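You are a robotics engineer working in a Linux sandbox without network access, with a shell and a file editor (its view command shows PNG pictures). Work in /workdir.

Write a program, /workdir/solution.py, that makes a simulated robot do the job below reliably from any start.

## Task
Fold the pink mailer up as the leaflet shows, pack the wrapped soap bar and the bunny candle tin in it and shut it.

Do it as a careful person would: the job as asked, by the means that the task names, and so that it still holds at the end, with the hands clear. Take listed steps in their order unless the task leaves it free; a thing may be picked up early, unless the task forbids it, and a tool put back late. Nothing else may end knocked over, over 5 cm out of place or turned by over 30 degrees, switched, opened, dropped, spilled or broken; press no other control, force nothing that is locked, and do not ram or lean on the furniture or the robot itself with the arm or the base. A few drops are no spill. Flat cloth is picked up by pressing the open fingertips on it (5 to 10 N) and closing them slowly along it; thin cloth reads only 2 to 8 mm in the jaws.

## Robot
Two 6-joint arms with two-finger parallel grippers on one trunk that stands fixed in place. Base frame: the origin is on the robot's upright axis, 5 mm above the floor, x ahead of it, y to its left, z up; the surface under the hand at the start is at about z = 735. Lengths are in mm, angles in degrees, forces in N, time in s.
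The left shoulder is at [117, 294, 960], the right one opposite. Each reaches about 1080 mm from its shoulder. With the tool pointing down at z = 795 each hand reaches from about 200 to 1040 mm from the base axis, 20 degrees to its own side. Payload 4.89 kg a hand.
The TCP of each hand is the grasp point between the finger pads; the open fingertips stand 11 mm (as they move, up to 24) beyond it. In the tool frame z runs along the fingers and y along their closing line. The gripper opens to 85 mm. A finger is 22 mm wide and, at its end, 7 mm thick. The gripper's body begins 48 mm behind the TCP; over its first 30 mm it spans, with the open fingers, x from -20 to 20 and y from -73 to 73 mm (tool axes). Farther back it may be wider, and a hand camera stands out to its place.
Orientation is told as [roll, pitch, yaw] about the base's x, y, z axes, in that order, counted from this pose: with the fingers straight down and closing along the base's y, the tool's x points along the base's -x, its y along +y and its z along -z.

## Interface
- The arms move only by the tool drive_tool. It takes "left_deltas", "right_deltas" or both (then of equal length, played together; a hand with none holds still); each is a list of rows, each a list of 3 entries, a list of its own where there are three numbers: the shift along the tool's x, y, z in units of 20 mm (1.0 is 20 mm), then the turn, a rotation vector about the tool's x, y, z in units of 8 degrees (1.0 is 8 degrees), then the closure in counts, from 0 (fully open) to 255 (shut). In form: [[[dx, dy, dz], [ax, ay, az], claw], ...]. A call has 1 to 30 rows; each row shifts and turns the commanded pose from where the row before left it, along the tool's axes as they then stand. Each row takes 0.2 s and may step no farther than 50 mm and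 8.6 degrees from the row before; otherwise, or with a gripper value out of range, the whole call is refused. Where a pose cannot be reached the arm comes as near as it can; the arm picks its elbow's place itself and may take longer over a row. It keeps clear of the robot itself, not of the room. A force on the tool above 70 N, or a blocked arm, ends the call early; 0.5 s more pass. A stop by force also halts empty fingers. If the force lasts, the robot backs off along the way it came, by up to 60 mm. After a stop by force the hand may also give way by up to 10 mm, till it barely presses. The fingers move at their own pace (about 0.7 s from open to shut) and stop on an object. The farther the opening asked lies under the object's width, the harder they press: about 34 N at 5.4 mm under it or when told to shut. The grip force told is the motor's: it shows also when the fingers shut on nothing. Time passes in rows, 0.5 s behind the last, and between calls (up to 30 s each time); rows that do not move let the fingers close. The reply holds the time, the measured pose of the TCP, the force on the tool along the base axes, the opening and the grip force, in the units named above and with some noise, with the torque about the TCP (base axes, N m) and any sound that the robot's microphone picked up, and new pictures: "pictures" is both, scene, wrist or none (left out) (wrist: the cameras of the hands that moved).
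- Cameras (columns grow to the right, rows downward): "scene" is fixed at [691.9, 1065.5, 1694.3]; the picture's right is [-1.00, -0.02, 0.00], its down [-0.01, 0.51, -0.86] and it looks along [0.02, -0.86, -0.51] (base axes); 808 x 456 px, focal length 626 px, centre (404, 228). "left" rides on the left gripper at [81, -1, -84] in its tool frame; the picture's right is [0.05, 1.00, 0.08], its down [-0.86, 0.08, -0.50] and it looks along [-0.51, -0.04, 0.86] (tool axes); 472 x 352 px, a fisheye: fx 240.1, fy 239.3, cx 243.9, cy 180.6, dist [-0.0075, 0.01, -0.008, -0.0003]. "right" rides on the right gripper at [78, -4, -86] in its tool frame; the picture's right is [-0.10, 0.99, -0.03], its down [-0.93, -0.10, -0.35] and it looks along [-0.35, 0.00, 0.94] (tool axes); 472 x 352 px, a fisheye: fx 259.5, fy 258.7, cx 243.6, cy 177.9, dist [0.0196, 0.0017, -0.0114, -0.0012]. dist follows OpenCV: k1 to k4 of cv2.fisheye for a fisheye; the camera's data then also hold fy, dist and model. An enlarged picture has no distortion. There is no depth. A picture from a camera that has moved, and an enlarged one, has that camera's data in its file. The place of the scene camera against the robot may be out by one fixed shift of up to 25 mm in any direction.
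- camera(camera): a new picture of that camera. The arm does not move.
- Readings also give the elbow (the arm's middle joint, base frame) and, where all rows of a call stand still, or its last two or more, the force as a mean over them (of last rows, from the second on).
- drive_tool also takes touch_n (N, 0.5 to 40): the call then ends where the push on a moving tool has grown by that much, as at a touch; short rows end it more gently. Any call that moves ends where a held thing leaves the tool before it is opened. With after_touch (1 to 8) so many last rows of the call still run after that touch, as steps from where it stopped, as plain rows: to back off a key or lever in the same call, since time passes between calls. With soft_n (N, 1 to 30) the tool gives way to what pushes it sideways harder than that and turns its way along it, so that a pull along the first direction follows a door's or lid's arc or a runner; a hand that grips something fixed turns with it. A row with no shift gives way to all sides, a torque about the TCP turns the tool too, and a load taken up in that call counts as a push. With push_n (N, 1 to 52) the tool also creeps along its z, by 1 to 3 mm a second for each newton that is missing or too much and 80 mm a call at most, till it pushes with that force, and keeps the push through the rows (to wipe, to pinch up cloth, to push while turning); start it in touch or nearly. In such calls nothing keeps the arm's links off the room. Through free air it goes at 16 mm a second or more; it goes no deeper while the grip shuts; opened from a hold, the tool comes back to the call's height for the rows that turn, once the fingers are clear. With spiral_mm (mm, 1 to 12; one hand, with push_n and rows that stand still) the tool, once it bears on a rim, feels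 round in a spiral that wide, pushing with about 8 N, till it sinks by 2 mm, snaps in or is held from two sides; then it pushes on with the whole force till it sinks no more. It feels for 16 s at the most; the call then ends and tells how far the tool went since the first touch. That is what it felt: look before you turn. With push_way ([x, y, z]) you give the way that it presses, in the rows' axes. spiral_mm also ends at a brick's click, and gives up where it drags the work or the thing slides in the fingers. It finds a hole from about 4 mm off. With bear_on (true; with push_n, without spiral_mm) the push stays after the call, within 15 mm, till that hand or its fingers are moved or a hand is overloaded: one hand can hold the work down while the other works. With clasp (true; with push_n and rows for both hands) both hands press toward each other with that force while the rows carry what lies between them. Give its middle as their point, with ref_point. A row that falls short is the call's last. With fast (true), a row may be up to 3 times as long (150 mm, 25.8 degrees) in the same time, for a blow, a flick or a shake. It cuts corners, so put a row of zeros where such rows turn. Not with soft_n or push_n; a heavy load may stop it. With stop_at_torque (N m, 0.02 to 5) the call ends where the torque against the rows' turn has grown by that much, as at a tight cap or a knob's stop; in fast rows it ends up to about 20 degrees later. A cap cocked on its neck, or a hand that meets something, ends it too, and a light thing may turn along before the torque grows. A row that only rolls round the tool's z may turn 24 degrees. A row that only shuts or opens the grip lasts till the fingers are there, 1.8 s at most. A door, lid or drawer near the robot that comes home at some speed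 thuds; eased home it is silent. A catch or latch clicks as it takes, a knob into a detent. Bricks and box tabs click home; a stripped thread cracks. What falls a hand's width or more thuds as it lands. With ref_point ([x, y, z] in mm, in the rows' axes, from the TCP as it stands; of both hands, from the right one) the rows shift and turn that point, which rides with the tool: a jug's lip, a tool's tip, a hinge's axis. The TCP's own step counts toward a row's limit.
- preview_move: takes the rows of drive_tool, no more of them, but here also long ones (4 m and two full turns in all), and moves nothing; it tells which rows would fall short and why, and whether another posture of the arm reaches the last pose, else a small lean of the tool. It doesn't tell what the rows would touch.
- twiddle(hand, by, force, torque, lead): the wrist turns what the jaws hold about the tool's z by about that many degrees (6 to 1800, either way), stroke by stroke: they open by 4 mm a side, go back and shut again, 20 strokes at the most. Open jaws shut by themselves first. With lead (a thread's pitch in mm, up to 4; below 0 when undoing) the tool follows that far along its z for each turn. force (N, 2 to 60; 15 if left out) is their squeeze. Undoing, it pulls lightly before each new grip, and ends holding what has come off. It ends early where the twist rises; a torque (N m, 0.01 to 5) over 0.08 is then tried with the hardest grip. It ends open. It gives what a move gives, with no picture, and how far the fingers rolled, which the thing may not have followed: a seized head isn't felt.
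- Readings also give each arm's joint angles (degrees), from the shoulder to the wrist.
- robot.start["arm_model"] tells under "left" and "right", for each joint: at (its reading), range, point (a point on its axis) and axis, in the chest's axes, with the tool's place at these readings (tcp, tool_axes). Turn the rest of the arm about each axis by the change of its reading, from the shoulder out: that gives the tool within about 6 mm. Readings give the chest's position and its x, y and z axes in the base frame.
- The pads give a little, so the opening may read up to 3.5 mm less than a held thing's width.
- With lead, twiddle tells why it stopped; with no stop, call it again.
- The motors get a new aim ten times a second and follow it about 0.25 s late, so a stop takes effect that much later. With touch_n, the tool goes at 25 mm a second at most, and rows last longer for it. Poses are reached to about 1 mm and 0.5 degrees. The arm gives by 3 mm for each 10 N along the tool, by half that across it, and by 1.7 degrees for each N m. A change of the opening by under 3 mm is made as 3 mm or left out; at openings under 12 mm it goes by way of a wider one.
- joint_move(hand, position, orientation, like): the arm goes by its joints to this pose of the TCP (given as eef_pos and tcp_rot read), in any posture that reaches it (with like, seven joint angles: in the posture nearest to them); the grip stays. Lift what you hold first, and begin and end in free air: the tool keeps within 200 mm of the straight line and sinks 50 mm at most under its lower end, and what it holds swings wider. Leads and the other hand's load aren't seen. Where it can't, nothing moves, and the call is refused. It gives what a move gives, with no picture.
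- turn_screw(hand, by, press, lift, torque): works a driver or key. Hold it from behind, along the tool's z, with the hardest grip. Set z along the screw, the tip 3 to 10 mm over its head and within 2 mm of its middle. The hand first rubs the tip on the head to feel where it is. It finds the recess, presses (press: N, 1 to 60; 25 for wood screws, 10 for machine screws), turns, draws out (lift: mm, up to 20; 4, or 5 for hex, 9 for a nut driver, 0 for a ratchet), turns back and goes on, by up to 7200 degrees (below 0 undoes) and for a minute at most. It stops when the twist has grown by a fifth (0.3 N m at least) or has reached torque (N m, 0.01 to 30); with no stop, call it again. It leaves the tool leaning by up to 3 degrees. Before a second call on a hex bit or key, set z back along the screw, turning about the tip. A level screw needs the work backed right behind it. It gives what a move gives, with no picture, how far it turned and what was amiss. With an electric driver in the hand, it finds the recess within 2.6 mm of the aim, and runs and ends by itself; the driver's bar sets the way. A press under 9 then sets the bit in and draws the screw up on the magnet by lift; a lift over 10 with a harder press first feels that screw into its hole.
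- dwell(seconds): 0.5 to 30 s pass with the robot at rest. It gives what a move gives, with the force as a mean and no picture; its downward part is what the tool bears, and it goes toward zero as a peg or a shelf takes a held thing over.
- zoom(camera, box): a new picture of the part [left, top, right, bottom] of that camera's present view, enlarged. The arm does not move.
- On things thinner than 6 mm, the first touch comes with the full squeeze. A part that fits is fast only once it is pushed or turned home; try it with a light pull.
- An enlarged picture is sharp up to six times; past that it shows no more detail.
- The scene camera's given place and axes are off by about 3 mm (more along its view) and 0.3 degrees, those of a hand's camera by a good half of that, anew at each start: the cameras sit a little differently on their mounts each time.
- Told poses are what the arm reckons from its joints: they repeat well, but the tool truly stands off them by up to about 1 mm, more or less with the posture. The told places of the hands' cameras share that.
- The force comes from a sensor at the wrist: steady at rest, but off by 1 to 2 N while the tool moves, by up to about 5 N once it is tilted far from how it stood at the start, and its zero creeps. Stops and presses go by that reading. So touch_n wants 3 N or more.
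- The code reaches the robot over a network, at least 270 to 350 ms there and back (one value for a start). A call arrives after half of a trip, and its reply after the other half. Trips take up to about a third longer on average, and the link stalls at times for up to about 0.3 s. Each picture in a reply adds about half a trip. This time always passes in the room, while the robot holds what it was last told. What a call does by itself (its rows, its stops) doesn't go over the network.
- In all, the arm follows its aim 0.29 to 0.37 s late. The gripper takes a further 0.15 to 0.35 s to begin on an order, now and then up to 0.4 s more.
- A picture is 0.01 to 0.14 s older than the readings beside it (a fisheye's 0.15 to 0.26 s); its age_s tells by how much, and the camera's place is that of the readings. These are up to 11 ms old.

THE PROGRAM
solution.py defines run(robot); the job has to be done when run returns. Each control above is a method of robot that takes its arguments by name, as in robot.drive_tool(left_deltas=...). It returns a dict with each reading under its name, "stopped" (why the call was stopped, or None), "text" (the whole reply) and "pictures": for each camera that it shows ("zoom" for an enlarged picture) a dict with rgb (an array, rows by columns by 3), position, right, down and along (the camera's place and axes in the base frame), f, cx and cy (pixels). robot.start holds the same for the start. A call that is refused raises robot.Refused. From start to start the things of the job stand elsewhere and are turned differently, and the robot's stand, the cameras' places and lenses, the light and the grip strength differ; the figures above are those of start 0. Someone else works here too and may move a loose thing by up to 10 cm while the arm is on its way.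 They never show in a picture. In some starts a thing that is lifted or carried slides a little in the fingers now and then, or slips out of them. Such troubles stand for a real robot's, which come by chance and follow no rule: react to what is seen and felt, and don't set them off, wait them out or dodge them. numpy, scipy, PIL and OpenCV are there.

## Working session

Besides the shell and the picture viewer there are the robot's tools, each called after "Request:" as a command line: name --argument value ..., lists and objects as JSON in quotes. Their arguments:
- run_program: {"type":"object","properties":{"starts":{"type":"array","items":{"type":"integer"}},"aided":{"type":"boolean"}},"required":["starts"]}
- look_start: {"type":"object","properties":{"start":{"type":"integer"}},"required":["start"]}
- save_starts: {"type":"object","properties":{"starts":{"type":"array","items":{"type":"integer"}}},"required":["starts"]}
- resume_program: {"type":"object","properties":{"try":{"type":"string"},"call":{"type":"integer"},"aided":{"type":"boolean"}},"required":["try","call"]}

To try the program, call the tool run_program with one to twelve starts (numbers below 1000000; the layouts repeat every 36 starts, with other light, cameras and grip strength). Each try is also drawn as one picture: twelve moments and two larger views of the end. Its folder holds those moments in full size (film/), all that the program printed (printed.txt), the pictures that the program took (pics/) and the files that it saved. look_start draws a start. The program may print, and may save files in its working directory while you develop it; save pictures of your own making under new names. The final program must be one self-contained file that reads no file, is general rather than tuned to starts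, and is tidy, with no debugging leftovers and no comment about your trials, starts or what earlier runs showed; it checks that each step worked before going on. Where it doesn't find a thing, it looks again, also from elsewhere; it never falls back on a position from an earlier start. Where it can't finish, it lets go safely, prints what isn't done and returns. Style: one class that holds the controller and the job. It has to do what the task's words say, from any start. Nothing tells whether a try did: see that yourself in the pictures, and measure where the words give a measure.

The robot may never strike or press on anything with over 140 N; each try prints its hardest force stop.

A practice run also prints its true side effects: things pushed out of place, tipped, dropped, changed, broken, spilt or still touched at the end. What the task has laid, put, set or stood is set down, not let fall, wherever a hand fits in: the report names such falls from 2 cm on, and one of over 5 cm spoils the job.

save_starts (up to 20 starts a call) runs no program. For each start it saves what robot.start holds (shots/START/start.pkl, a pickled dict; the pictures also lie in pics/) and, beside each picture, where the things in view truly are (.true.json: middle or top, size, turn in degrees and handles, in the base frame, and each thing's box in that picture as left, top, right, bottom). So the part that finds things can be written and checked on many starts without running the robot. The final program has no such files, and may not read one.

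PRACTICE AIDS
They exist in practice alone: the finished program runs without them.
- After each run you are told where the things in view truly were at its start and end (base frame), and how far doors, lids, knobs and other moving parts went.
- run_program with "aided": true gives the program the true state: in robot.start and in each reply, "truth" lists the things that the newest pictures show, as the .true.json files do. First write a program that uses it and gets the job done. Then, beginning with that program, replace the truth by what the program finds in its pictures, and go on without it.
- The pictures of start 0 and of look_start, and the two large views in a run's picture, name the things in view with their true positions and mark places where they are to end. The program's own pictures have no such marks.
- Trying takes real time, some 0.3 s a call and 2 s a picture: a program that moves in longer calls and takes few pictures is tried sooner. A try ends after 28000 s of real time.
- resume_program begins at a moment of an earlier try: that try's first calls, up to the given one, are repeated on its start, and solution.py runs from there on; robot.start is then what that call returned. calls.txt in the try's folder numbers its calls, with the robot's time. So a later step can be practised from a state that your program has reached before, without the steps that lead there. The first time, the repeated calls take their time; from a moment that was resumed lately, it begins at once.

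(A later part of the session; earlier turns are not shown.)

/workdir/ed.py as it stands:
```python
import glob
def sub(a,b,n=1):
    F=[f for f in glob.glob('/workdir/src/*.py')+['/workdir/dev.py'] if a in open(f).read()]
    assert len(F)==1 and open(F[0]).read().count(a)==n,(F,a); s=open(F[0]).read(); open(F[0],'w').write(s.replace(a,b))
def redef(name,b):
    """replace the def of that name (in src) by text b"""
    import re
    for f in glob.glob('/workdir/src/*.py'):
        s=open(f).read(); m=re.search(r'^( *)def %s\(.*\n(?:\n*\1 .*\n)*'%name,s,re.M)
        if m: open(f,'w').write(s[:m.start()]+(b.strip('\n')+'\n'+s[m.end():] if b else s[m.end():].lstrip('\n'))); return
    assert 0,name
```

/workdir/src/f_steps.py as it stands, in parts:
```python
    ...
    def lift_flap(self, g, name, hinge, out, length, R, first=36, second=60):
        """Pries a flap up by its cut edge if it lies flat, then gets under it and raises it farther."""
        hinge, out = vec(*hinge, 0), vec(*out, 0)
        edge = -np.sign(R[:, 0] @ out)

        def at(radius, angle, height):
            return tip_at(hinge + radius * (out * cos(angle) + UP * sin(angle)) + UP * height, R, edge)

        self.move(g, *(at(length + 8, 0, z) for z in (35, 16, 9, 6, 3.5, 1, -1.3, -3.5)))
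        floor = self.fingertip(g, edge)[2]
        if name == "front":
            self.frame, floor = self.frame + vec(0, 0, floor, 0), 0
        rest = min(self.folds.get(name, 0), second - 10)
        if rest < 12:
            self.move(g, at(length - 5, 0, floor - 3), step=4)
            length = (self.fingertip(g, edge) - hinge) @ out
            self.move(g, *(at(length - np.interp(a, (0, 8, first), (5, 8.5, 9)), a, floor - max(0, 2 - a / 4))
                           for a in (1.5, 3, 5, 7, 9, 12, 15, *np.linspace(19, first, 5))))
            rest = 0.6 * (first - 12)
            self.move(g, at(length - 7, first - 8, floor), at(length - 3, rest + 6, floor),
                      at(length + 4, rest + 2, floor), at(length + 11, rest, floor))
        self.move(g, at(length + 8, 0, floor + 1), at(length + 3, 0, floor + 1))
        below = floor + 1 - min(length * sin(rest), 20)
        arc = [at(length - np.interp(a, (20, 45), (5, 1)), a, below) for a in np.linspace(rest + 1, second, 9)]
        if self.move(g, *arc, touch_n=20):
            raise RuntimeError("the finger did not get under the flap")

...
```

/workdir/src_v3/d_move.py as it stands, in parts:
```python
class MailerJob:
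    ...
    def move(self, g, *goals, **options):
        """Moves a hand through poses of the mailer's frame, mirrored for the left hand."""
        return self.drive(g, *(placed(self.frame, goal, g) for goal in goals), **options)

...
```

```bash
cd /workdir && cat src/d_move.py; ls runs/076_start1135 runs/076_start1135/film; sed -n 158,170p runs/076_start1135/calls.txt | cut -c1-400
```

```text
class MailerJob:
    """The controller and the job."""

    def __init__(self, robot):
        self.robot = robot
        self.reading = robot.start
        self.pose = {g: self.measured(g) for g in HANDS}
        self.clicks = self.attempt = 0
        self.load = {}
        self.mount = {g: np.zeros(6) for g in HANDS}
        self.frame = vec(700, 0, 740, 0)
        self.folds = {}
        self.springy = set()
        self.items = {}
        self.packed = []
        self.table = self.heights = self.distances = None
        self.spot = self.lid_hand = self.occupied = self.free_side = None

    # ------------------------------------------------------------ moving

    def measured(self, g):
        angles = self.reading[NAME[g] + "_tcp_rot"]
        R = Rotation.from_euler("xyz", angles, degrees=True).as_matrix() @ aim(180)
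        return vec(*self.reading[NAME[g] + "_eef_pos"]), R, min(self.reading[NAME[g] + "_opening"], 85)

    def force(self, g):
        return vec(*self.reading[NAME[g] + "_contact_force"])

    def commanded(self, g):
        """A hand's commanded pose, reckoned from its readings: the arm gives under load."""
        p, R, _ = self.measured(g)
        felt = self.force(g)
        return p - 0.35 * felt * (norm(felt) > 6), R, self.pose[g][2]

    def local(self, point, g=1):
        """A base-frame point in the mailer's frame, mirrored for the left hand."""
        return (point - self.frame[:3]) @ turn(z=self.frame[3]) * vec(g, 1, 1)

    def fingertip(self, g, edge=0):
        p, R, _ = self.measured(g)
        return self.local(p + R @ vec(11 * edge, 0, 24), g)

    def aloft(self, pose):
        """The pose straight above, at a height that clears the open lid."""
        return shifted(pose, z=self.frame[2] + 290 - pose[0][2])

    def load_lost(self):
        return any(self.measured(g)[2] < width - min(4.5, 0.6 * width) for g, width in self.load.items())

    def shortfall(self):
        """Tells whether the last call's poses were out of reach, or only just short of it."""
        if "out of reach" not in self.reading["text"]:
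            return None
        misses = re.findall(r"short by ([\d.]+) mm and ([\d.]+) degrees", self.reading["text"])
        slight = misses and all(float(mm) < 7 and float(degrees) < 2 for mm, degrees in misses)
        return "just short" if slight else "out of reach"

    def play(self, ways, rest=0, **options):
        """Drives the hands through poses that are a row apart, then rests; tells whether a touch ended it."""
        count = max(map(len, ways.values())) + rest
        ways = {g: (way + way[-1:] * count)[:count] for g, way in ways.items()}
        done = 0
        while done < count:
            deltas = {}
            for g, way in ways.items():
                rows = deltas[NAME[g] + "_deltas"] = []
                for goal in way[done:done + 30]:
                    p, R, _ = self.pose[g]
                    rows.append([((goal[0] - p) @ R / 20).tolist(), (turn_between(R, goal[1]) / 8).tolist(),
                                 int(np.clip(round(255 - 3 * goal[2]), 0, 255))])
                    self.pose[g] = goal
            try:
                self.reading = self.robot.drive_tool(**deltas, **options)
                stop = self.reading["stopped"] or self.shortfall()
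                self.clicks += "click" in self.reading["text"]
            except self.robot.Refused as refusal:
                stop = f"refused: {refusal}"
            if not stop and not self.load_lost():
                done += 30
                continue
            # After any stop both hands go on from their measured poses.
            pressing_on = {g: [pose] for g, pose in self.pose.items()
                           if g not in ways and norm(pose[0] - self.measured(g)[0]) > 3}
            self.pose = {g: self.commanded(g) for g in HANDS}
            if self.load_lost():
                self.load = {}
                raise RuntimeError("the load has slipped out of the jaws")
            if not re.search("held thing|changed by|just short", stop):
                raise RuntimeError(f"a move was stopped ({stop})")
            if pressing_on:
                self.play(pressing_on)
            if "changed by" in stop:
                return True
            if stop == "just short":
                done += 30
            else:
                done = min(done + int(re.search(r"row (\d+)|$", stop)[1] or 30), count - 1)
            if done < count:
                return self.play({g: sweep(g, self.pose[g], way[done:]) for g, way in ways.items()}, **options)
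        return False

    def drive(self, g, *goals, step=40, **options):
        """Moves a hand through base-frame poses, at most step mm a row."""
        return self.play({g: sweep(g, self.pose[g], goals, step)}, **options)

    def move(self, g, *goals, **options):
        """Moves a hand through poses of the mailer's frame, mirrored for the left hand."""
        return self.drive(g, *(placed(self.frame, goal, g) for goal in goals), **options)

    def grip(self, g, opening):
        """Sets the jaws and returns the opening that they reach."""
        self.drive(g, opened(self.pose[g], opening), rest=3)
        return self.measured(g)[2]

    def rise(self, g, height):
        """Lifts a hand till its TCP is this high above the table, drawing it in if the arm is too short for that."""
        lack = self.frame[2] + height - self.pose[g][0][2]
        if lack > 1:
            way = [shifted(self.pose[g], z=z) for z in (*np.arange(25, lack, 25), lack)]
            spare = posture(g, *stacked(way))[1]
            self.drive(g, *(shifted(pose, 1.5 * min(0, reach - 3)) for pose, reach in zip(way, spare)))

    def travel(self, goals):
        """Takes both hands through free air, together or in turn, whichever keeps them farther apart."""
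        ways = {g: [self.pose[g]] + sweep(g, self.pose[g], [goals.get(g, self.pose[g])]) for g in HANDS}
        balls = {g: posture(g, *stacked(ways[g]))[2] for g in HANDS}
        rows = np.arange(len(ways[1]) + len(ways[-1]))

        def gap(waits):
            return min(60, arm_gap(*(balls[g][np.clip(rows - waits[g], 0, len(ways[g]) - 1)] for g in HANDS)).min())

        waits = max(({1: 0, -1: 0}, {1: len(ways[-1]), -1: 0}, {1: 0, -1: len(ways[1])}), key=gap)
        self.play({g: ways[g][:1] * waits[g] + ways[g][1:] for g in HANDS}, rest=3)
        for g in HANDS:
            if norm(self.pose[g][0] - self.measured(g)[0]) > 1.2:
                self.pose[g] = opened(self.measured(g), self.pose[g][2])

    def gather(self, pose):
        """Takes both hands to a pose of the mailer's frame and its mirror image."""
        self.travel({g: placed(self.frame, pose, g) for g in HANDS})

    def hold(self, g, pose, force=45):
        """Brings a hand down on a base-frame pose and leaves it pressing there."""
        if norm(self.pose[g][0] - pose[0]) > 70:
            self.drive(g, backed(pose, 70))
        if self.drive(g, shifted(pose, z=12), step=5, touch_n=8):
            raise RuntimeError("the holding hand met something on its way")
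        self.drive(g, shifted(pose, z=-0.3 * force), step=4)
        for _ in range(3):
            felt = self.force(g)
            if abs(felt[2] - force) < 4:
                return
            self.drive(g, shifted(self.pose[g], *0.35 * felt[:2], 0.45 * (felt[2] - force)), step=6)
        if self.force(g)[2] < force / 2:
            raise RuntimeError("the holding hand found nothing to press on")

    def lower(self, g, depth):
        """Lowers a hand gently by at most depth, till it bears on something; returns how far it went."""
        top = self.pose[g]
        self.drive(g, shifted(top, z=-depth), step=5, touch_n=6)
        return top[0][2] - self.measured(g)[0][2]

    def release(self, g, by):
        self.grip(g, self.load.pop(g) + by)

    def withdraw(self):
        """Sets down what is carried and takes the hands clear, the one that holds the mailer down last."""
        for g in list(self.load):
            self.lower(g, self.fingertip(g)[2] - 4)
            self.release(g, 16)
        for g in sorted(HANDS, key=lambda hand: self.force(hand)[2]):
            if 5 < self.measured(g)[2] < 24:
                self.grip(g, 26)
            if self.fingertip(g)[2] < 170:
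                eased = shifted(opened(self.measured(g), self.pose[g][2]), z=4)
                self.drive(g, eased, backed(eased, 90), step=20)
            self.rise(g, 270)

    # ------------------------------------------------------------ planning

    def room(self, g, p, R):
        """Room to spare in each of these poses, against the arm's limits and all that stands round it."""
        joints, reach, balls = posture(g, p, R)
        heights = balls[..., 2] - self.frame[2]
        gaps = np.minimum(self.on_table(balls)[..., 1], self.clearance(balls)) - BALL_RADII
        from_trunk = (balls[:, :-5, 0] - BALL_RADII[:-5]).min(1) - TRUNK_FRONT
        from_stops = np.minimum(joints - JOINT_RANGE[:, 0], JOINT_RANGE[:, 1] - joints).min(1)
        from_table = (heights - BALL_RADII)[:, 1:].min(1)
        limits = np.min([reach - 5, from_trunk, 7 * from_stops], 0)
        return np.min([gaps[:, 1:].min(1), 3 * from_table, limits, 5 * limits], 0), balls

    def room_along(self, g, way):
        """Least room on a way of poses; none if the last joint would have to pass its stop."""
        rolls = posture(g, *stacked(way))[0][:, 5]
        return self.room(g, *stacked(way))[0].min() - 1000 * (np.abs(np.diff(rolls)).max() > 180)

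    def room_beside(self, g, p, R, mailer):
        """Room to spare in each of these poses and on the way down to them, also against these points of the mailer."""
        rooms = []
        for height in (0, 40, 80, 120):
            room, balls = self.room(g, p + height * UP, R)
            rooms += [room, gap_to(balls[:, 1:], BALL_RADII[1:] + 8, mailer)]
        return np.min(rooms, 0)

    def raised_edges(self):
        """Points on those parts of the mailer that stand up from the table."""
        points = folded(self.frame, self.folds, EDGE_PANEL[::8], EDGE_POINT[::8])
        return points[points[:, 2] > self.frame[2] + 15]

    def clearance(self, points):
        """Distance of points from the mapped things."""
        cells = (points - vec(*np.subtract(MAP_MIDDLE, MAP_HALF), self.frame[2])) / MAP_STEP
        return ndimage.map_coordinates(self.distances, np.moveaxis(cells, -1, 0)[::-1], order=1, mode="nearest")

    def parking(self, g, way):
        """Pose for a hand that keeps it clear of the other hand's way."""
        spots = [(vec(x, -g * y, self.frame[2] + 330), aim(180), self.pose[g][2])
                 for x in (340, 420, 500) for y in range(0, 750, 50)]
        room, balls = self.room(g, *stacked(spots))
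        gap = arm_gap(balls[:, None], posture(-g, *stacked(way))[2]).min(1)
        detour = norm(stacked(spots)[0] - self.pose[g][0])
        return spots[np.argmax(np.minimum(np.minimum(2 * room, gap), 90) - detour / 50)]

    def plan_spot(self):
        """Where to fold, so that both hands have room, and which hand does the lid."""
        plans = []
        for depth, left, yaw in product(range(85, 330, 15), range(470, 660, 15), range(-106, -73, 4)):
            spot = vec(*located(self.table, (depth, left, 0)), yaw)
            floor = located(spot, FLOOR_NEEDED)
            corners = located(spot, [(240 * g, -HALF_DEPTH, 0) for g in HANDS])
            free = min(self.clearance(floor).min(), self.on_table(corners).min() - 5)
            room = min(free, 20 * free, *(self.room(g, *placed(spot, EVERY_HAND, g))[0].min() for g in HANDS))
            cost = 8 * len(self.items_on(floor)) + abs(spot[0] - 560) / 40 + abs(spot[1]) / 80 + abs(yaw + 90) / 8
            for g in HANDS:
                plans.append((min(room, self.room(g, *placed(spot, LID_HAND, g))[0].min(), 35) - cost, g, spot))
        _, g, spot = max(plans, key=lambda plan: plan[0])
        return spot, g

    def items_on(self, floor):
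        """The items that lie on or near these points of the table."""
        return [name for name, place in self.items.items()
                if norm(floor[:, :2] - place[:2]).min() < 0.58 * ITEMS[name][0] + 14]

    def plan_front_wall(self):
        """Room, lifting hand, X and camera azimuth of its finger, and the other hand's holding pose."""
        leans = np.array(list(product((25, 35, 43, 50), range(-15, 200, 15), range(0, 360, 30))))
        holds = stacked([pressing(0, 90, CARD, aim(way + spin, lean * cos(way), lean * sin(way)))
                         for lean, way, spin in leans])
        plans = []
        for g, x, camera in product(HANDS, (-60, -24, 24, 60), (-90, 90)):
            way = [placed(self.frame, tip_at((x, y, z), aim(camera)))
                   for y, z in ((-135, 190), (-135, 0), (-62, 55), (-10, 28))]
            p, R = placed(self.frame, shifted(holds, x))
            room, balls = self.room(-g, p, R)
            room = np.minimum(room, self.room(-g, p + 120 * UP, R)[0])
            room = np.minimum(room, arm_gap(balls[:, None], posture(g, *stacked(way))[2]).min(1))
            room = np.minimum(room, min(self.room_along(g, way), 30))
            merit = room - np.abs(leans[:, 0] - 33) / 3 - 3 * np.abs(sin(leans[:, 2])) - abs(x) / 12 - camera / 40
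            i = merit.argmax()
            plans.append((merit[i], room[i], g, x, camera, (p[i], R[i], 0)))
        return max(plans, key=lambda plan: plan[0])[1:]

    def plan_carry(self):
        """Room, hand, way and swept floor for taking the blank by its front wall to the folding spot."""
        here, there = self.blank_middle(), located(self.spot, BLANK_MIDDLE)
        there[2] = here[2]
        short = wrap(self.spot[3] - self.frame[3])
        plans = []
        for swing, detour in product((short, short - 360 * np.sign(short)), (0, 60, 130)):
            frames = []
            for k in np.linspace(0, 1, int(abs(swing) / 12) + 8):
                yaw = self.frame[3] + swing * np.interp(k, (detour / 700, 1 - detour / 900), (0, 1))
                middle = here + k * (there - here) - vec(detour * abs(sin(180 * k)) ** 0.7, 0, 0)
                frames.append(vec(*middle - turn(z=yaw) @ BLANK_MIDDLE, yaw))
            outline = np.array([located(frame, EDGE_POINT) for frame in frames])
            free = self.clearance(outline).min(1)
            free = min(30, free.min() + 30 - min(30, free[0], free[-1]), outline[..., 0].min() - TRUNK_FRONT)
            swept = outline[:, ::4].reshape(-1, 3)
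            free -= 6 * len(self.items_on(swept))
            for g, camera, lean in product(HANDS, (0, 180), (0, -20, 20)):
                down, up = front_pinch(camera, lean), front_pinch(camera, lean, 19, 36)
                way = [placed(frames[0], down), *(placed(frame, up) for frame in frames), placed(frames[-1], down)]
                room = min(self.room_along(g, [shifted(way[0], z=150), *way]), 30)
                plans.append((room + free - abs(lean) / 4 - abs(swing) / 20 - detour / 40, room, g, way, swept))
        return max(plans, key=lambda plan: plan[0])[1:]

    def plan_lookout(self, g, place, then, tried):
        """Pose that shows an item steeply, from none of the tried places, with little turn to the next pose."""
        poses = [(place[:3] + 20 * UP - 115 * R[:, 2], R, 85)
                 for R in (aim(*a) for a in product(range(0, 360, 20), range(-36, 25, 12), range(-36, 37, 12)))]
        p, R = stacked(poses)
        eye = p + R @ vec(80, 0, -85)
        sameness = sum(np.maximum(0, 100 - norm(eye - other)) for other in tried)
        roll = np.abs(posture(g, p, R)[0][:, 5] - posture(g, *stacked([then]))[0][0, 5])
        merit = np.interp(self.room_beside(g, p, R, self.raised_edges()), (-200, 5, 30), (-1000, 5, 30))
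        return poses[np.argmax(merit - norm(eye[:, :2] - place[:2]) / 5 - roll / 10 - sameness / 2)]

    def plan_slide(self, name):
        """Hand, its pose on top of a hemmed-in item, and the shift that takes the item to open table."""
        place, mailer = self.items[name][:3], self.raised_edges()
        ends = place + [(80 * cos(a), 80 * sin(a), 0) for a in range(0, 360, 15)]
        gaps = [self.clearance(ends), self.on_table(ends)[:, 0] + 40, self.on_table(ends)[:, 1] - 40,
                norm(ends[:, None, :2] - mailer[:, :2]).min(1), norm(ends - self.frame[:3]) - HALF_DEPTH]
        gaps += [norm(ends - other[:3]) for key, other in self.items.items() if key != name]
        shift = ends[np.argmax(np.minimum(np.min(gaps, 0), 120) - norm(ends - self.spot[:3]) / 10)] - place
        angles = np.array(list(product(range(0, 360, 15), (-35, -25, -15, 15, 25, 35))))
        poses = [pressing(*place + ITEMS[name][2] * UP, turn(z=camera) @ aim(0, lean)) for camera, lean in angles]
        p, R = stacked(poses)
        plans = []
        for g in HANDS:
            room = np.minimum(self.room_beside(g, p, R, mailer), self.room_beside(g, p + shift, R, mailer))
            merit = np.minimum(room, 25) - np.abs(angles[:, 1]) / 5
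            plans.append((merit.max(), g, merit.argmax()))
        room, g, best = max(plans)
        if room < -10:
            raise RuntimeError(f"there is no room to get at the {name}")
        return g, poses[best], shift

    def plan_transfer(self, name, grips, goals, hands=HANDS):
        """Room, hand, grip and way (over an item, round it, up and along) for taking it to one of these frames."""
        place = self.items[name]
        mailer = self.raised_edges()
        yaws = range(0, 360, 30) if name == "tin" else place[3] + vec(-90, 90)
        k = np.linspace(0, 1, 16)
        best = (-np.inf,)
        for (lean, tip, skew), yaw, g in product(grips, yaws, hands):
            grip, start = item_grip(name, lean, tip), vec(*place[:3], yaw + skew)
            down = [placed(start, shifted(grip, z=120)), placed(start, grip)]
            most = min(self.room_beside(g, *stacked(down[1:]), mailer)[0], 25)
            for goal, bow, pace, long in product(goals, (0, 0.25, -0.25, 0.5, -0.5), (1, 2, -2), (0, 1)):
                shift, swing = goal[:3] - start[:3], wrap(goal[3] - start[3])
                swing -= 360 * np.sign(swing) * long
                cost = (abs(tip) + abs(skew) / 1.5 + abs(lean - grips[0][0]) / 6
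                        + abs(swing) / 25 + norm(shift) / 50 + 6 * abs(bow))
                if most - cost <= best[0]:
                    continue
                path = start[:3] + 36 * UP + np.outer(k, shift) + bow * np.outer(sin(180 * k), np.cross(UP, shift))
                turned = start[3] + swing * np.clip(abs(pace) * k - (pace < 0), 0, 1)
                way = down + [placed(vec(*point, angle), grip) for point, angle in zip(path, turned)]
                balls = posture(g, *stacked(way))[2]
                room = min(most, self.room_along(g, way), self.clearance(path + 10 * UP).min() - 25,
                           gap_to(balls, BALL_RADII, mailer).min() - 8, gap_to(path, 50, mailer))
                best = max(best, (room - cost, room, g, grip, way), key=lambda plan: plan[0])
        return best[1:]

    def free_places(self, name, floor):
        """Frames near the folding spot where an item would be off this floor and clear of everything else."""
        radius = 0.58 * ITEMS[name][0]
        points = located(self.spot, plane_grid((0, 120, 0), (480, 240), 30).reshape(-1, 3))
        gaps = [self.clearance(points) - 40, self.on_table(points)[:, 0] - 40, self.on_table(points)[:, 1] - 130,
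                norm(points[:, None] - floor).min(1) - 30, points[:, 0] - 340]
        gaps += [norm(points - place[:3]) - 100 for other, place in self.items.items() if other != name]
        cost = (norm(points - self.items[name][:3]) + norm(points - self.spot[:3])
                - 30 * np.minimum(np.min(gaps, 0) - radius, 0))
        return [vec(*point, self.spot[3] + yaw) for point in points[np.argsort(cost)[:5]] for yaw in range(0, 360, 60)]

runs/076_start1135:
calls.txt
fail167.pkl
fail193.pkl
fail219.pkl
fail245.pkl
film
film.png
log.txt
pics
printed.txt
solution.py
state0.pkl
state1.pkl
state2.pkl
state3.pkl
state4.pkl
state5.pkl
state6.pkl
state7.pkl
state8.pkl
view001.pkl
view002.pkl
view004.pkl
view005.pkl
view007.pkl
view008.pkl
view016.pkl
view026.pkl
view029.pkl
view030.pkl
view032.pkl
view033.pkl
view036.pkl
view045.pkl
view054.pkl
view055.pkl
view058.pkl
view060.pkl
view062.pkl
view065.pkl
view067.pkl
view069.pkl
view076.pkl
view085.pkl
view091.pkl
view109.pkl
view110.pkl
view115.pkl
view128.pkl
view129.pkl
view134.pkl
view147.pkl
view148.pkl
view154.pkl
view173.pkl
view174.pkl
view180.pkl
view199.pkl
view200.pkl
view206.pkl
view225.pkl
view226.pkl
view232.pkl

runs/076_start1135/film:
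00_0s.png
01_34s.png
02_67s.png
03_103s.png
04_141s.png
05_180s.png
06_216s.png
07_274s.png
08_350s.png
09_435s.png
10_542s.png
11_641s.png
158 443.8 s drive_tool
159 445.7 s drive_tool
160 449.3 s drive_tool
161 452.3 s drive_tool
162 454.1 s drive_tool
163 457.5 s drive_tool
164 459.3 s drive_tool
165 460.6 s drive_tool
166 462.4 s drive_tool
167 463.6 s drive_tool
168 465.8 s drive_tool
169 468.0 s drive_tool
170 470.5 s drive_tool
```

```bash
cd /workdir && python3 - <<'E'
from ed import *
sub("""            rest = 0.6 * (first - 12)
            self.move(g, at(length - 7, first - 8, floor), at(length - 3, rest + 6, floor),
                      at(length + 4, rest + 2, floor), at(length + 11, rest, floor))
""","""            sprung, rest = 0.6 * (first - 12), 13
            self.move(g, at(length - 7, first - 8, floor), at(length - 3, sprung + 6, floor),
                      at(length + 4, sprung + 2, floor), at(length + 11, sprung, floor))
""",1)
sub("np.interp(a, (20, 45), (5, 1))","np.interp(a, (20, 45), (4, 1))",1)
sub("if self.move(g, *arc, touch_n=20):","if self.move(g, *arc, touch_n=24):",1)
E
RETRY=1 ./mk 10 076_start1135 8; grep -h "lift_flap:12" runs/07[0-6]*/log.txt | head -0; cat mk
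```

```text
resume 076_start1135 call 148
#!/usr/bin/env python3
# mk [last [rundir first]]   (env RETRY=1: use the retry loop);  mk final
import sys,glob,zlib,os,py_compile
a=sys.argv[1:]; s=''.join(open(f).read() for f in sorted(glob.glob('/workdir/src/*.py')))
if a!=['final']:
    s+=open('/workdir/dev.py').read()+f'LAST={a[0] if a else 99};FIRST={a[2] if len(a)>1 else 0};RETRY={os.environ.get("RETRY",0)};TRUTH={os.environ.get("TRUTH",0)}\n'
    if len(a)>1:
        b=open(f'/workdir/runs/{a[1]}/state{a[2]}.pkl','rb').read(); s+=f'STATE={zlib.compress(b)}\n'
        import pickle; print('resume',a[1],'call',pickle.loads(b)[1])
open('/workdir/solution.py','w').write(s); py_compile.compile('/workdir/solution.py',doraise=True)
```

Request:
resume_program --try "076_start1135" --call 148 --aided true

```text
start 1135: the program ran to its end; ended at 616 s after 73 calls; force stops 0; side effects: none; picture: runs/077_start1135/film.png
truly, at the start (base frame, mm): pink mailer middle [640.0, -447.0, 749.0], turned 58.0 degrees; wrapped soap bar middle [705.0, -681.0, 759.0], turned 6.0 degrees; pink mailer inside top [636.0, -445.0, 750.0], turned 58.0 degrees; bunny candle tin middle [691.0, -198.0, 756.0], turned 23.0 degrees; pink mailer left back ear middle [511.0, -500.0, 749.0], turned to 0.0 degrees (shut 90.0, open 0.0); pink mailer left wall top middle [555.0, -583.0, 749.0], turned to -0.0 degrees (shut 90.0, open 0.0); pink mailer left outer wall middle [573.0, -553.0, 749.0], turned to -0.0 degrees (shut 90.0, open 0.0); pink mailer left inner wall middle [537.0, -612.0, 749.0], turned to -0.0 degrees (shut 90.0, open 0.0); pink mailer left lid wing middle [445.0, -449.0, 749.0], turned to 0.0 degrees (shut 90.0, open 0.0); pink mailer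 back wall middle [569.0, -403.0, 749.0], turned to -0.0 degrees (shut 90.0, open 0.0); pink mailer left front ear middle [649.0, -586.0, 749.0], turned to -0.0 degrees (shut 90.0, open 0.0); pink mailer lid middle [500.0, -360.0, 749.0], turned to -0.0 degrees (shut 90.0, open 0.0); pink mailer front wall middle [710.0, -491.0, 749.0], turned to 0.0 degrees (shut 90.0, open 0.0); pink mailer tuck flap middle [434.0, -319.0, 749.0], turned to -0.0 degrees (shut 90.0, open 0.0); pink mailer right back ear middle [630.0, -309.0, 749.0], turned to 0.0 degrees (shut 90.0, open 0.0); pink mailer right lid wing middle [556.0, -271.0, 749.0], turned to 0.0 degrees (shut 90.0, open 0.0)
truly, at the end (base frame, mm): pink mailer middle [557.0, -210.0, 749.0], turned -106.0 degrees; wrapped soap bar middle [705.0, -681.0, 759.0], turned 6.0 degrees; pink mailer inside top [560.0, -211.0, 750.0], turned -106.0 degrees; bunny candle tin middle [788.0, -53.0, 756.0], turned 37.0 degrees; pink mailer tuck flap middle [593.0, -221.0, 935.0], turned to 34.4 degrees (shut 90.0, open 0.0); pink mailer right lid wing middle [578.0, -326.0, 862.0], turned to 0.1 degrees (shut 90.0, open 0.0); pink mailer left lid wing middle [637.0, -124.0, 862.0], turned to 0.1 degrees (shut 90.0, open 0.0); pink mailer right wall top middle [531.0, -297.0, 812.0], turned to 92.0 degrees (shut 90.0, open 0.0); pink mailer left wall top middle [582.0, -123.0, 812.0], turned to 94.3 degrees (shut 90.0, open 0.0); pink mailer lid middle [607.0, -225.0, 862.0], turned to -0.0 degrees (shut 90.0, open 0.0); pink mailer right outer wall middle [530.0, -300.0, 781.0], turned to 89.6 degrees (shut 90.0, open 0.0); pink mailer right inner wall middle [532.0, -293.0, 781.0], turned to 87.3 degrees (shut 90.0,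 open 0.0); pink mailer left outer wall middle [583.0, -120.0, 781.0], turned to 89.6 degrees (shut 90.0, open 0.0); pink mailer left inner wall middle [581.0, -127.0, 781.0], turned to 85.0 degrees (shut 90.0, open 0.0); pink mailer front wall middle [508.0, -196.0, 780.0], turned to 90.7 degrees (shut 90.0, open 0.0); pink mailer back wall middle [606.0, -224.0, 781.0], turned to 89.3 degrees (shut 90.0, open 0.0)
truly, parts that move: pink mailer left back ear turns from 90 (shut) to 0 (open) degrees: 0 at the start, -47.9 to 154.3 on the way, 89.4 at the end; pink mailer left wall top turns from 90 (shut) to 0 (open) degrees: -0 at the start, -0.7 to 98.1 on the way, 94.3 at the end; pink mailer left outer wall turns from 90 (shut) to 0 (open) degrees: -0 at the start, -0 to 90.4 on the way, 89.6 at the end; pink mailer left inner wall turns from 90 (shut) to 0 (open) degrees: -0 at the start, -0 to 108.2 on the way, 85 at the end; pink mailer left lid wing turns from 90 (shut) to 0 (open) degrees: 0 at the start, 0 to 0.2 on the way, 0.1 at the end; pink mailer back wall turns from 90 (shut) to 0 (open) degrees: -0 at the start, -0.1 to 153.1 on the way, 89.3 at the end; pink mailer left front ear turns from 90 (shut) to 0 (open) degrees: -0 at the start, -50.8 to 161 on the way, 89.5 at the end; pink mailer lid turns from 90 (shut) to 0 (open) degrees: -0 at the start, -10.9 to 10.9 on the way, -0 at the end
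The mailer is packed and shut.
```

```bash
cd /workdir && ./L 1135 8 | grep -E "==|lift_flap|FAIL|!"; ./mk final; cp solution.py final_v4.py; rm -rf src_v4; cp -r src src_v4; tail -5 solution.py; wc -l solution.py
```

```text
== 8 roll the right side wall in #0 call 148 t0 cpu1 [557.1 -206.3 746.8 -106. ]
#161 lift_flap:1186 r e[0 0 4] F[1 -1 8] o0 
#162 lift_flap:1192 r e[5 0 3] F[16 0 6] o0 
#163 lift_flap:1194 r e[0 0 1] F[2 0 0] o0 riw=34 row=6 rwt=12 
#164 lift_flap:1197 r e[0 -1 1] F[0 0 -1] o0 riw=14 row=0 rwt=1 
#166 lift_flap:1202 r e[0 0 2] F[2 0 0] o0 riw=41 row=12 rwt=14 
 ! 172 stopped in row 5 (right hand): the held thing left the tool; the comma
 ! 176 heard: click 
== 9 roll the left side wall in #0 call 187 t518 cpu4 [558.1 -208.3 746.8 -105.9]
#192 lift_flap:1186 l e[0 1 3] F[0 -2 6] o0 
#193 lift_flap:1192 l e[-3 2 3] F[-10 -1 7] o0 
#194 lift_flap:1194 l e[-5 1 4] F[-15 -2 10] o0 P@[4.5 -0.7 2.2] y-0.1 t0 liw=32 lwt=8 
#195 lift_flap:1197 l e[0 1 0] F[1 0 0] o0 liw=13 lwt=1 
#197 lift_flap:1202 l e[0 0 0] F[-2 -1 1] o0 P@[2.6 -1.3 2.2] y-0.1 t0 liw=38 low=12 lwt=15 
 ! 209 heard: click 


def run(robot):
    MailerJob(robot).work()

1613 solution.py
```

Request:
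run_program --starts '[1136,1137,1138,1139,1140,1141,1142,1143,1144,1145,1146,1147]'

```text
start 1136: the program ran to its end; ended at 885 s after 324 calls; force stops 0; side effects: none; picture: runs/078_start1136/film.png
truly, at the start (base frame, mm): pink mailer middle [762.0, -168.0, 738.0], turned 37.0 degrees; wrapped soap bar middle [827.0, 42.0, 747.0], turned -113.0 degrees; pink mailer inside top [759.0, -165.0, 740.0], turned 37.0 degrees; bunny candle tin middle [796.0, -508.0, 745.0], turned 170.0 degrees; pink mailer left inner wall middle [608.0, -286.0, 738.0], turned to -0.0 degrees (shut 90.0, open 0.0); pink mailer tuck flap middle [615.0, 24.0, 738.0], turned to -0.0 degrees (shut 90.0, open 0.0); pink mailer left wall top middle [635.0, -265.0, 738.0], turned to -0.0 degrees (shut 90.0, open 0.0); pink mailer lid middle [662.0, -37.0, 738.0], turned to -0.0 degrees (shut 90.0, open 0.0); pink mailer right lid wing middle [746.0, 26.0, 738.0], turned to 0.0 degrees (shut 90.0, open 0.0); pink mailer left outer wall middle [662.0, -244.0, 738.0], turned to -0.0 degrees (shut 90.0, open 0.0); pink mailer left back ear middle [623.0, -172.0, 738.0], turned to 0.0 degrees (shut 90.0, open 0.0); pink mailer left front ear middle [722.0, -301.0, 738.0], turned to -0.0 degrees (shut 90.0, open 0.0); pink mailer left lid wing middle [579.0, -101.0, 738.0], turned to 0.0 degrees (shut 90.0, open 0.0); pink mailer back wall middle [711.0, -102.0, 738.0], turned to -0.0 degrees (shut 90.0, open 0.0); pink mailer right back ear middle [802.0, -35.0, 738.0], turned to 0.0 degrees (shut 90.0, open 0.0); striped carousel roof middle [758.0, 247.0, 759.0], turned -129.0 degrees
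truly, at the end (base frame, mm): pink mailer right wall top middle [547.0, -229.0, 801.0], turned to 91.3 degrees (shut 90.0, open 0.0); pink mailer left wall top middle [562.0, -49.0, 801.0], turned to 92.7 degrees (shut 90.0, open 0.0); pink mailer left lid wing middle [563.0, -59.0, 776.0], turned to 91.8 degrees (shut 90.0, open 0.0); pink mailer right lid wing middle [549.0, -220.0, 776.0], turned to 92.9 degrees (shut 90.0, open 0.0); pink mailer right outer wall middle [546.0, -233.0, 770.0], turned to 89.6 degrees (shut 90.0, open 0.0); pink mailer left outer wall middle [562.0, -46.0, 770.0], turned to 89.6 degrees (shut 90.0, open 0.0); pink mailer right inner wall middle [547.0, -225.0, 770.0], turned to 88.1 degrees (shut 90.0, open 0.0); pink mailer left inner wall middle [562.0, -53.0, 770.0], turned to 86.6 degrees (shut 90.0, open 0.0); pink mailer lid middle [555.0, -139.0, 799.0], turned to 91.4 degrees (shut 90.0, open 0.0); pink mailer front wall middle [503.0, -135.0, 769.0], turned to 89.2 degrees (shut 90.0, open 0.0); pink mailer back wall middle [605.0, -144.0, 770.0], turned to 91.2 degrees (shut 90.0, open 0.0); striped carousel roof middle [758.0, 247.0, 759.0], turned -129.0 degrees
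truly, parts that move: pink mailer left inner wall turns from 90 (shut) to 0 (open) degrees: -0 at the start, -0 to 141.7 on the way, 86.6 at the end; pink mailer tuck flap turns from 90 (shut) to 0 (open) degrees: -0 at the start, -0 to 116.4 on the way, 88.1 at the end; pink mailer left wall top turns from 90 (shut) to 0 (open) degrees: -0 at the start, -0.8 to 94 on the way, 92.7 at the end; pink mailer lid turns from 90 (shut) to 0 (open) degrees: -0 at the start, -3.2 to 91.5 on the way, 91.4 at the end; pink mailer right lid wing turns from 90 (shut) to 0 (open) degrees: 0 at the start, 0 to 163.4 on the way, 92.9 at the end; pink mailer left outer wall turns from 90 (shut) to 0 (open) degrees: -0 at the start, -0.1 to 90.4 on the way, 89.6 at the end; pink mailer left back ear turns from 90 (shut) to 0 (open) degrees: 0 at the start, -43.8 to 156.6 on the way, 89.5 at the end; pink mailer left front ear turns from 90 (shut) to 0 (open) degrees: -0 at the start, -37.7 to 160.4 on the way, 89.4 at the end
The mailer is packed and shut.

start 1137: the program ran to its end; ended at 837 s after 303 calls; force stops 0; side effects: none; picture: runs/078_start1137/film.png
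truly, at the start (base frame, mm): pink mailer middle [803.0, -181.0, 750.0], turned 26.0 degrees; wrapped soap bar middle [921.0, -378.0, 759.0], turned -93.0 degrees; pink mailer inside top [801.0, -177.0, 752.0], turned 26.0 degrees; bunny candle tin middle [913.0, 230.0, 757.0], turned 149.0 degrees; pink mailer left inner wall middle [628.0, -265.0, 750.0], turned to -0.0 degrees (shut 90.0, open 0.0); pink mailer left wall top middle [658.0, -250.0, 750.0], turned to -0.0 degrees (shut 90.0, open 0.0); pink mailer tuck flap middle [698.0, 37.0, 750.0], turned to -0.0 degrees (shut 90.0, open 0.0); pink mailer left outer wall middle [690.0, -235.0, 750.0], turned to -0.0 degrees (shut 90.0, open 0.0); striped carousel roof middle [691.0, 386.0, 771.0], turned -65.0 degrees; pink mailer left back ear middle [666.0, -156.0, 750.0], turned to 0.0 degrees (shut 90.0, open 0.0); pink mailer left front ear middle [736.0, -303.0, 750.0], turned to -0.0 degrees (shut 90.0, open 0.0); pink mailer left lid wing middle [637.0, -78.0, 750.0], turned to 0.0 degrees (shut 90.0, open 0.0); pink mailer lid middle [732.0, -33.0, 750.0], turned to -0.0 degrees (shut 90.0, open 0.0); flowered carousel column middle [664.0, 528.0, 803.0], turned -33.0 degrees; pink mailer back wall middle [767.0, -106.0, 750.0], turned to -0.0 degrees (shut 90.0, open 0.0); pink mailer right lid wing middle [826.0, 13.0, 750.0], turned to 0.0 degrees (shut 90.0, open 0.0)
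truly, at the end (base frame, mm): pink mailer right wall top middle [539.0, -113.0, 813.0], turned to 92.5 degrees (shut 90.0, open 0.0); pink mailer left wall top middle [517.0, 66.0, 813.0], turned to 93.4 degrees (shut 90.0, open 0.0); pink mailer left lid wing middle [520.0, 57.0, 788.0], turned to 91.0 degrees (shut 90.0, open 0.0); pink mailer right lid wing middle [539.0, -104.0, 788.0], turned to 93.1 degrees (shut 90.0, open 0.0); pink mailer right outer wall middle [539.0, -117.0, 782.0], turned to 89.6 degrees (shut 90.0, open 0.0); pink mailer left outer wall middle [517.0, 69.0, 782.0], turned to 89.6 degrees (shut 90.0, open 0.0); pink mailer right inner wall middle [539.0, -110.0, 783.0], turned to 86.8 degrees (shut 90.0, open 0.0); pink mailer left inner wall middle [518.0, 62.0, 782.0], turned to 85.9 degrees (shut 90.0, open 0.0); pink mailer lid middle [528.0, -24.0, 811.0], turned to 91.4 degrees (shut 90.0, open 0.0); pink mailer front wall middle [477.0, -30.0, 782.0], turned to 89.2 degrees (shut 90.0, open 0.0); pink mailer back wall middle [579.0, -18.0, 782.0], turned to 91.1 degrees (shut 90.0, open 0.0); striped carousel roof middle [691.0, 386.0, 771.0], turned -65.0 degrees
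truly, parts that move: pink mailer left inner wall turns from 90 (shut) to 0 (open) degrees: -0 at the start, -0 to 130.5 on the way, 85.9 at the end; pink mailer left wall top turns from 90 (shut) to 0 (open) degrees: -0 at the start, -0.8 to 94.5 on the way, 93.4 at the end; pink mailer tuck flap turns from 90 (shut) to 0 (open) degrees: -0 at the start, -0 to 115.2 on the way, 88.1 at the end; pink mailer left outer wall turns from 90 (shut) to 0 (open) degrees: -0 at the start, -0.1 to 90.5 on the way, 89.6 at the end; pink mailer left back ear turns from 90 (shut) to 0 (open) degrees: 0 at the start, -20.9 to 155.9 on the way, 89.5 at the end; pink mailer left front ear turns from 90 (shut) to 0 (open) degrees: -0 at the start, -20.3 to 161.2 on the way, 89.4 at the end; pink mailer left lid wing turns from 90 (shut) to 0 (open) degrees: 0 at the start, 0 to 160.1 on the way, 91 at the end; pink mailer lid turns from 90 (shut) to 0 (open) degrees: -0 at the start, -2.7 to 91.5 on the way, 91.4 at the end
The mailer is packed and shut.

start 1138: the program ran to its end; ended at 886 s after 322 calls; force stops 0; side effects: none; picture: runs/078_start1138/film.png
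truly, at the start (base frame, mm): pink mailer middle [782.0, -11.0, 740.0], turned 36.0 degrees; wrapped soap bar middle [958.0, -259.0, 750.0], turned 111.0 degrees; pink mailer inside top [779.0, -8.0, 742.0], turned 36.0 degrees; bunny candle tin middle [837.0, 241.0, 748.0], turned 170.0 degrees; pink mailer left inner wall middle [624.0, -124.0, 740.0], turned to -0.0 degrees (shut 90.0, open 0.0); pink mailer tuck flap middle [640.0, 185.0, 740.0], turned to -0.0 degrees (shut 90.0, open 0.0); pink mailer left wall top middle [652.0, -104.0, 740.0], turned to -0.0 degrees (shut 90.0, open 0.0); pink mailer left lid wing middle [600.0, 61.0, 740.0], turned to 0.0 degrees (shut 90.0, open 0.0); pink mailer lid middle [686.0, 122.0, 740.0], turned to -0.0 degrees (shut 90.0, open 0.0); pink mailer left outer wall middle [680.0, -84.0, 740.0], turned to -0.0 degrees (shut 90.0, open 0.0); pink mailer left front ear middle [738.0, -143.0, 740.0], turned to -0.0 degrees (shut 90.0, open 0.0); pink mailer left back ear middle [643.0, -11.0, 740.0], turned to 0.0 degrees (shut 90.0, open 0.0); pink mailer back wall middle [733.0, 56.0, 740.0], turned to -0.0 degrees (shut 90.0, open 0.0); pink mailer right lid wing middle [771.0, 184.0, 740.0], turned to 0.0 degrees (shut 90.0, open 0.0); pink mailer right back ear middle [825.0, 121.0, 740.0], turned to 0.0 degrees (shut 90.0, open 0.0)
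truly, at the end (base frame, mm): pink mailer left wall top middle [582.0, 203.0, 803.0], turned to 93.7 degrees (shut 90.0, open 0.0); pink mailer right wall top middle [600.0, 23.0, 803.0], turned to 91.8 degrees (shut 90.0, open 0.0); pink mailer left lid wing middle [584.0, 194.0, 778.0], turned to 92.6 degrees (shut 90.0, open 0.0); pink mailer right lid wing middle [600.0, 33.0, 778.0], turned to 94.5 degrees (shut 90.0, open 0.0); pink mailer left outer wall middle [582.0, 206.0, 772.0], turned to 89.6 degrees (shut 90.0, open 0.0); pink mailer left inner wall middle [582.0, 199.0, 772.0], turned to 85.6 degrees (shut 90.0, open 0.0); pink mailer right outer wall middle [600.0, 20.0, 772.0], turned to 89.6 degrees (shut 90.0, open 0.0); pink mailer right inner wall middle [599.0, 27.0, 772.0], turned to 87.6 degrees (shut 90.0, open 0.0); pink mailer lid middle [591.0, 113.0, 801.0], turned to 91.4 degrees (shut 90.0, open 0.0); pink mailer front wall middle [539.0, 108.0, 771.0], turned to 89.2 degrees (shut 90.0, open 0.0); pink mailer back wall middle [642.0, 118.0, 772.0], turned to 91.2 degrees (shut 90.0, open 0.0); striped carousel roof middle [690.0, 516.0, 762.0], turned -103.0 degrees; flowered carousel column middle [609.0, 637.0, 798.0], turned -45.0 degrees
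truly, parts that move: pink mailer left inner wall turns from 90 (shut) to 0 (open) degrees: -0 at the start, -0 to 131.3 on the way, 85.6 at the end; pink mailer tuck flap turns from 90 (shut) to 0 (open) degrees: -0 at the start, -0 to 115.5 on the way, 88.2 at the end; pink mailer left wall top turns from 90 (shut) to 0 (open) degrees: -0 at the start, -0.7 to 94.7 on the way, 93.7 at the end; pink mailer left lid wing turns from 90 (shut) to 0 (open) degrees: 0 at the start, 0 to 162.8 on the way, 92.6 at the end; pink mailer lid turns from 90 (shut) to 0 (open) degrees: -0 at the start, -3.3 to 91.5 on the way, 91.4 at the end; pink mailer left outer wall turns from 90 (shut) to 0 (open) degrees: -0 at the start, -0 to 90.5 on the way, 89.6 at the end; pink mailer left front ear turns from 90 (shut) to 0 (open) degrees: -0 at the start, -32.5 to 157.8 on the way, 89.4 at the end; pink mailer left back ear turns from 90 (shut) to 0 (open) degrees: 0 at the start, -43.9 to 159 on the way, 89.5 at the end
The mailer is packed and shut.

start 1139: the program ran to its end; ended at 861 s after 319 calls; force stops 0; side effects: none; picture: runs/078_start1139/film.png
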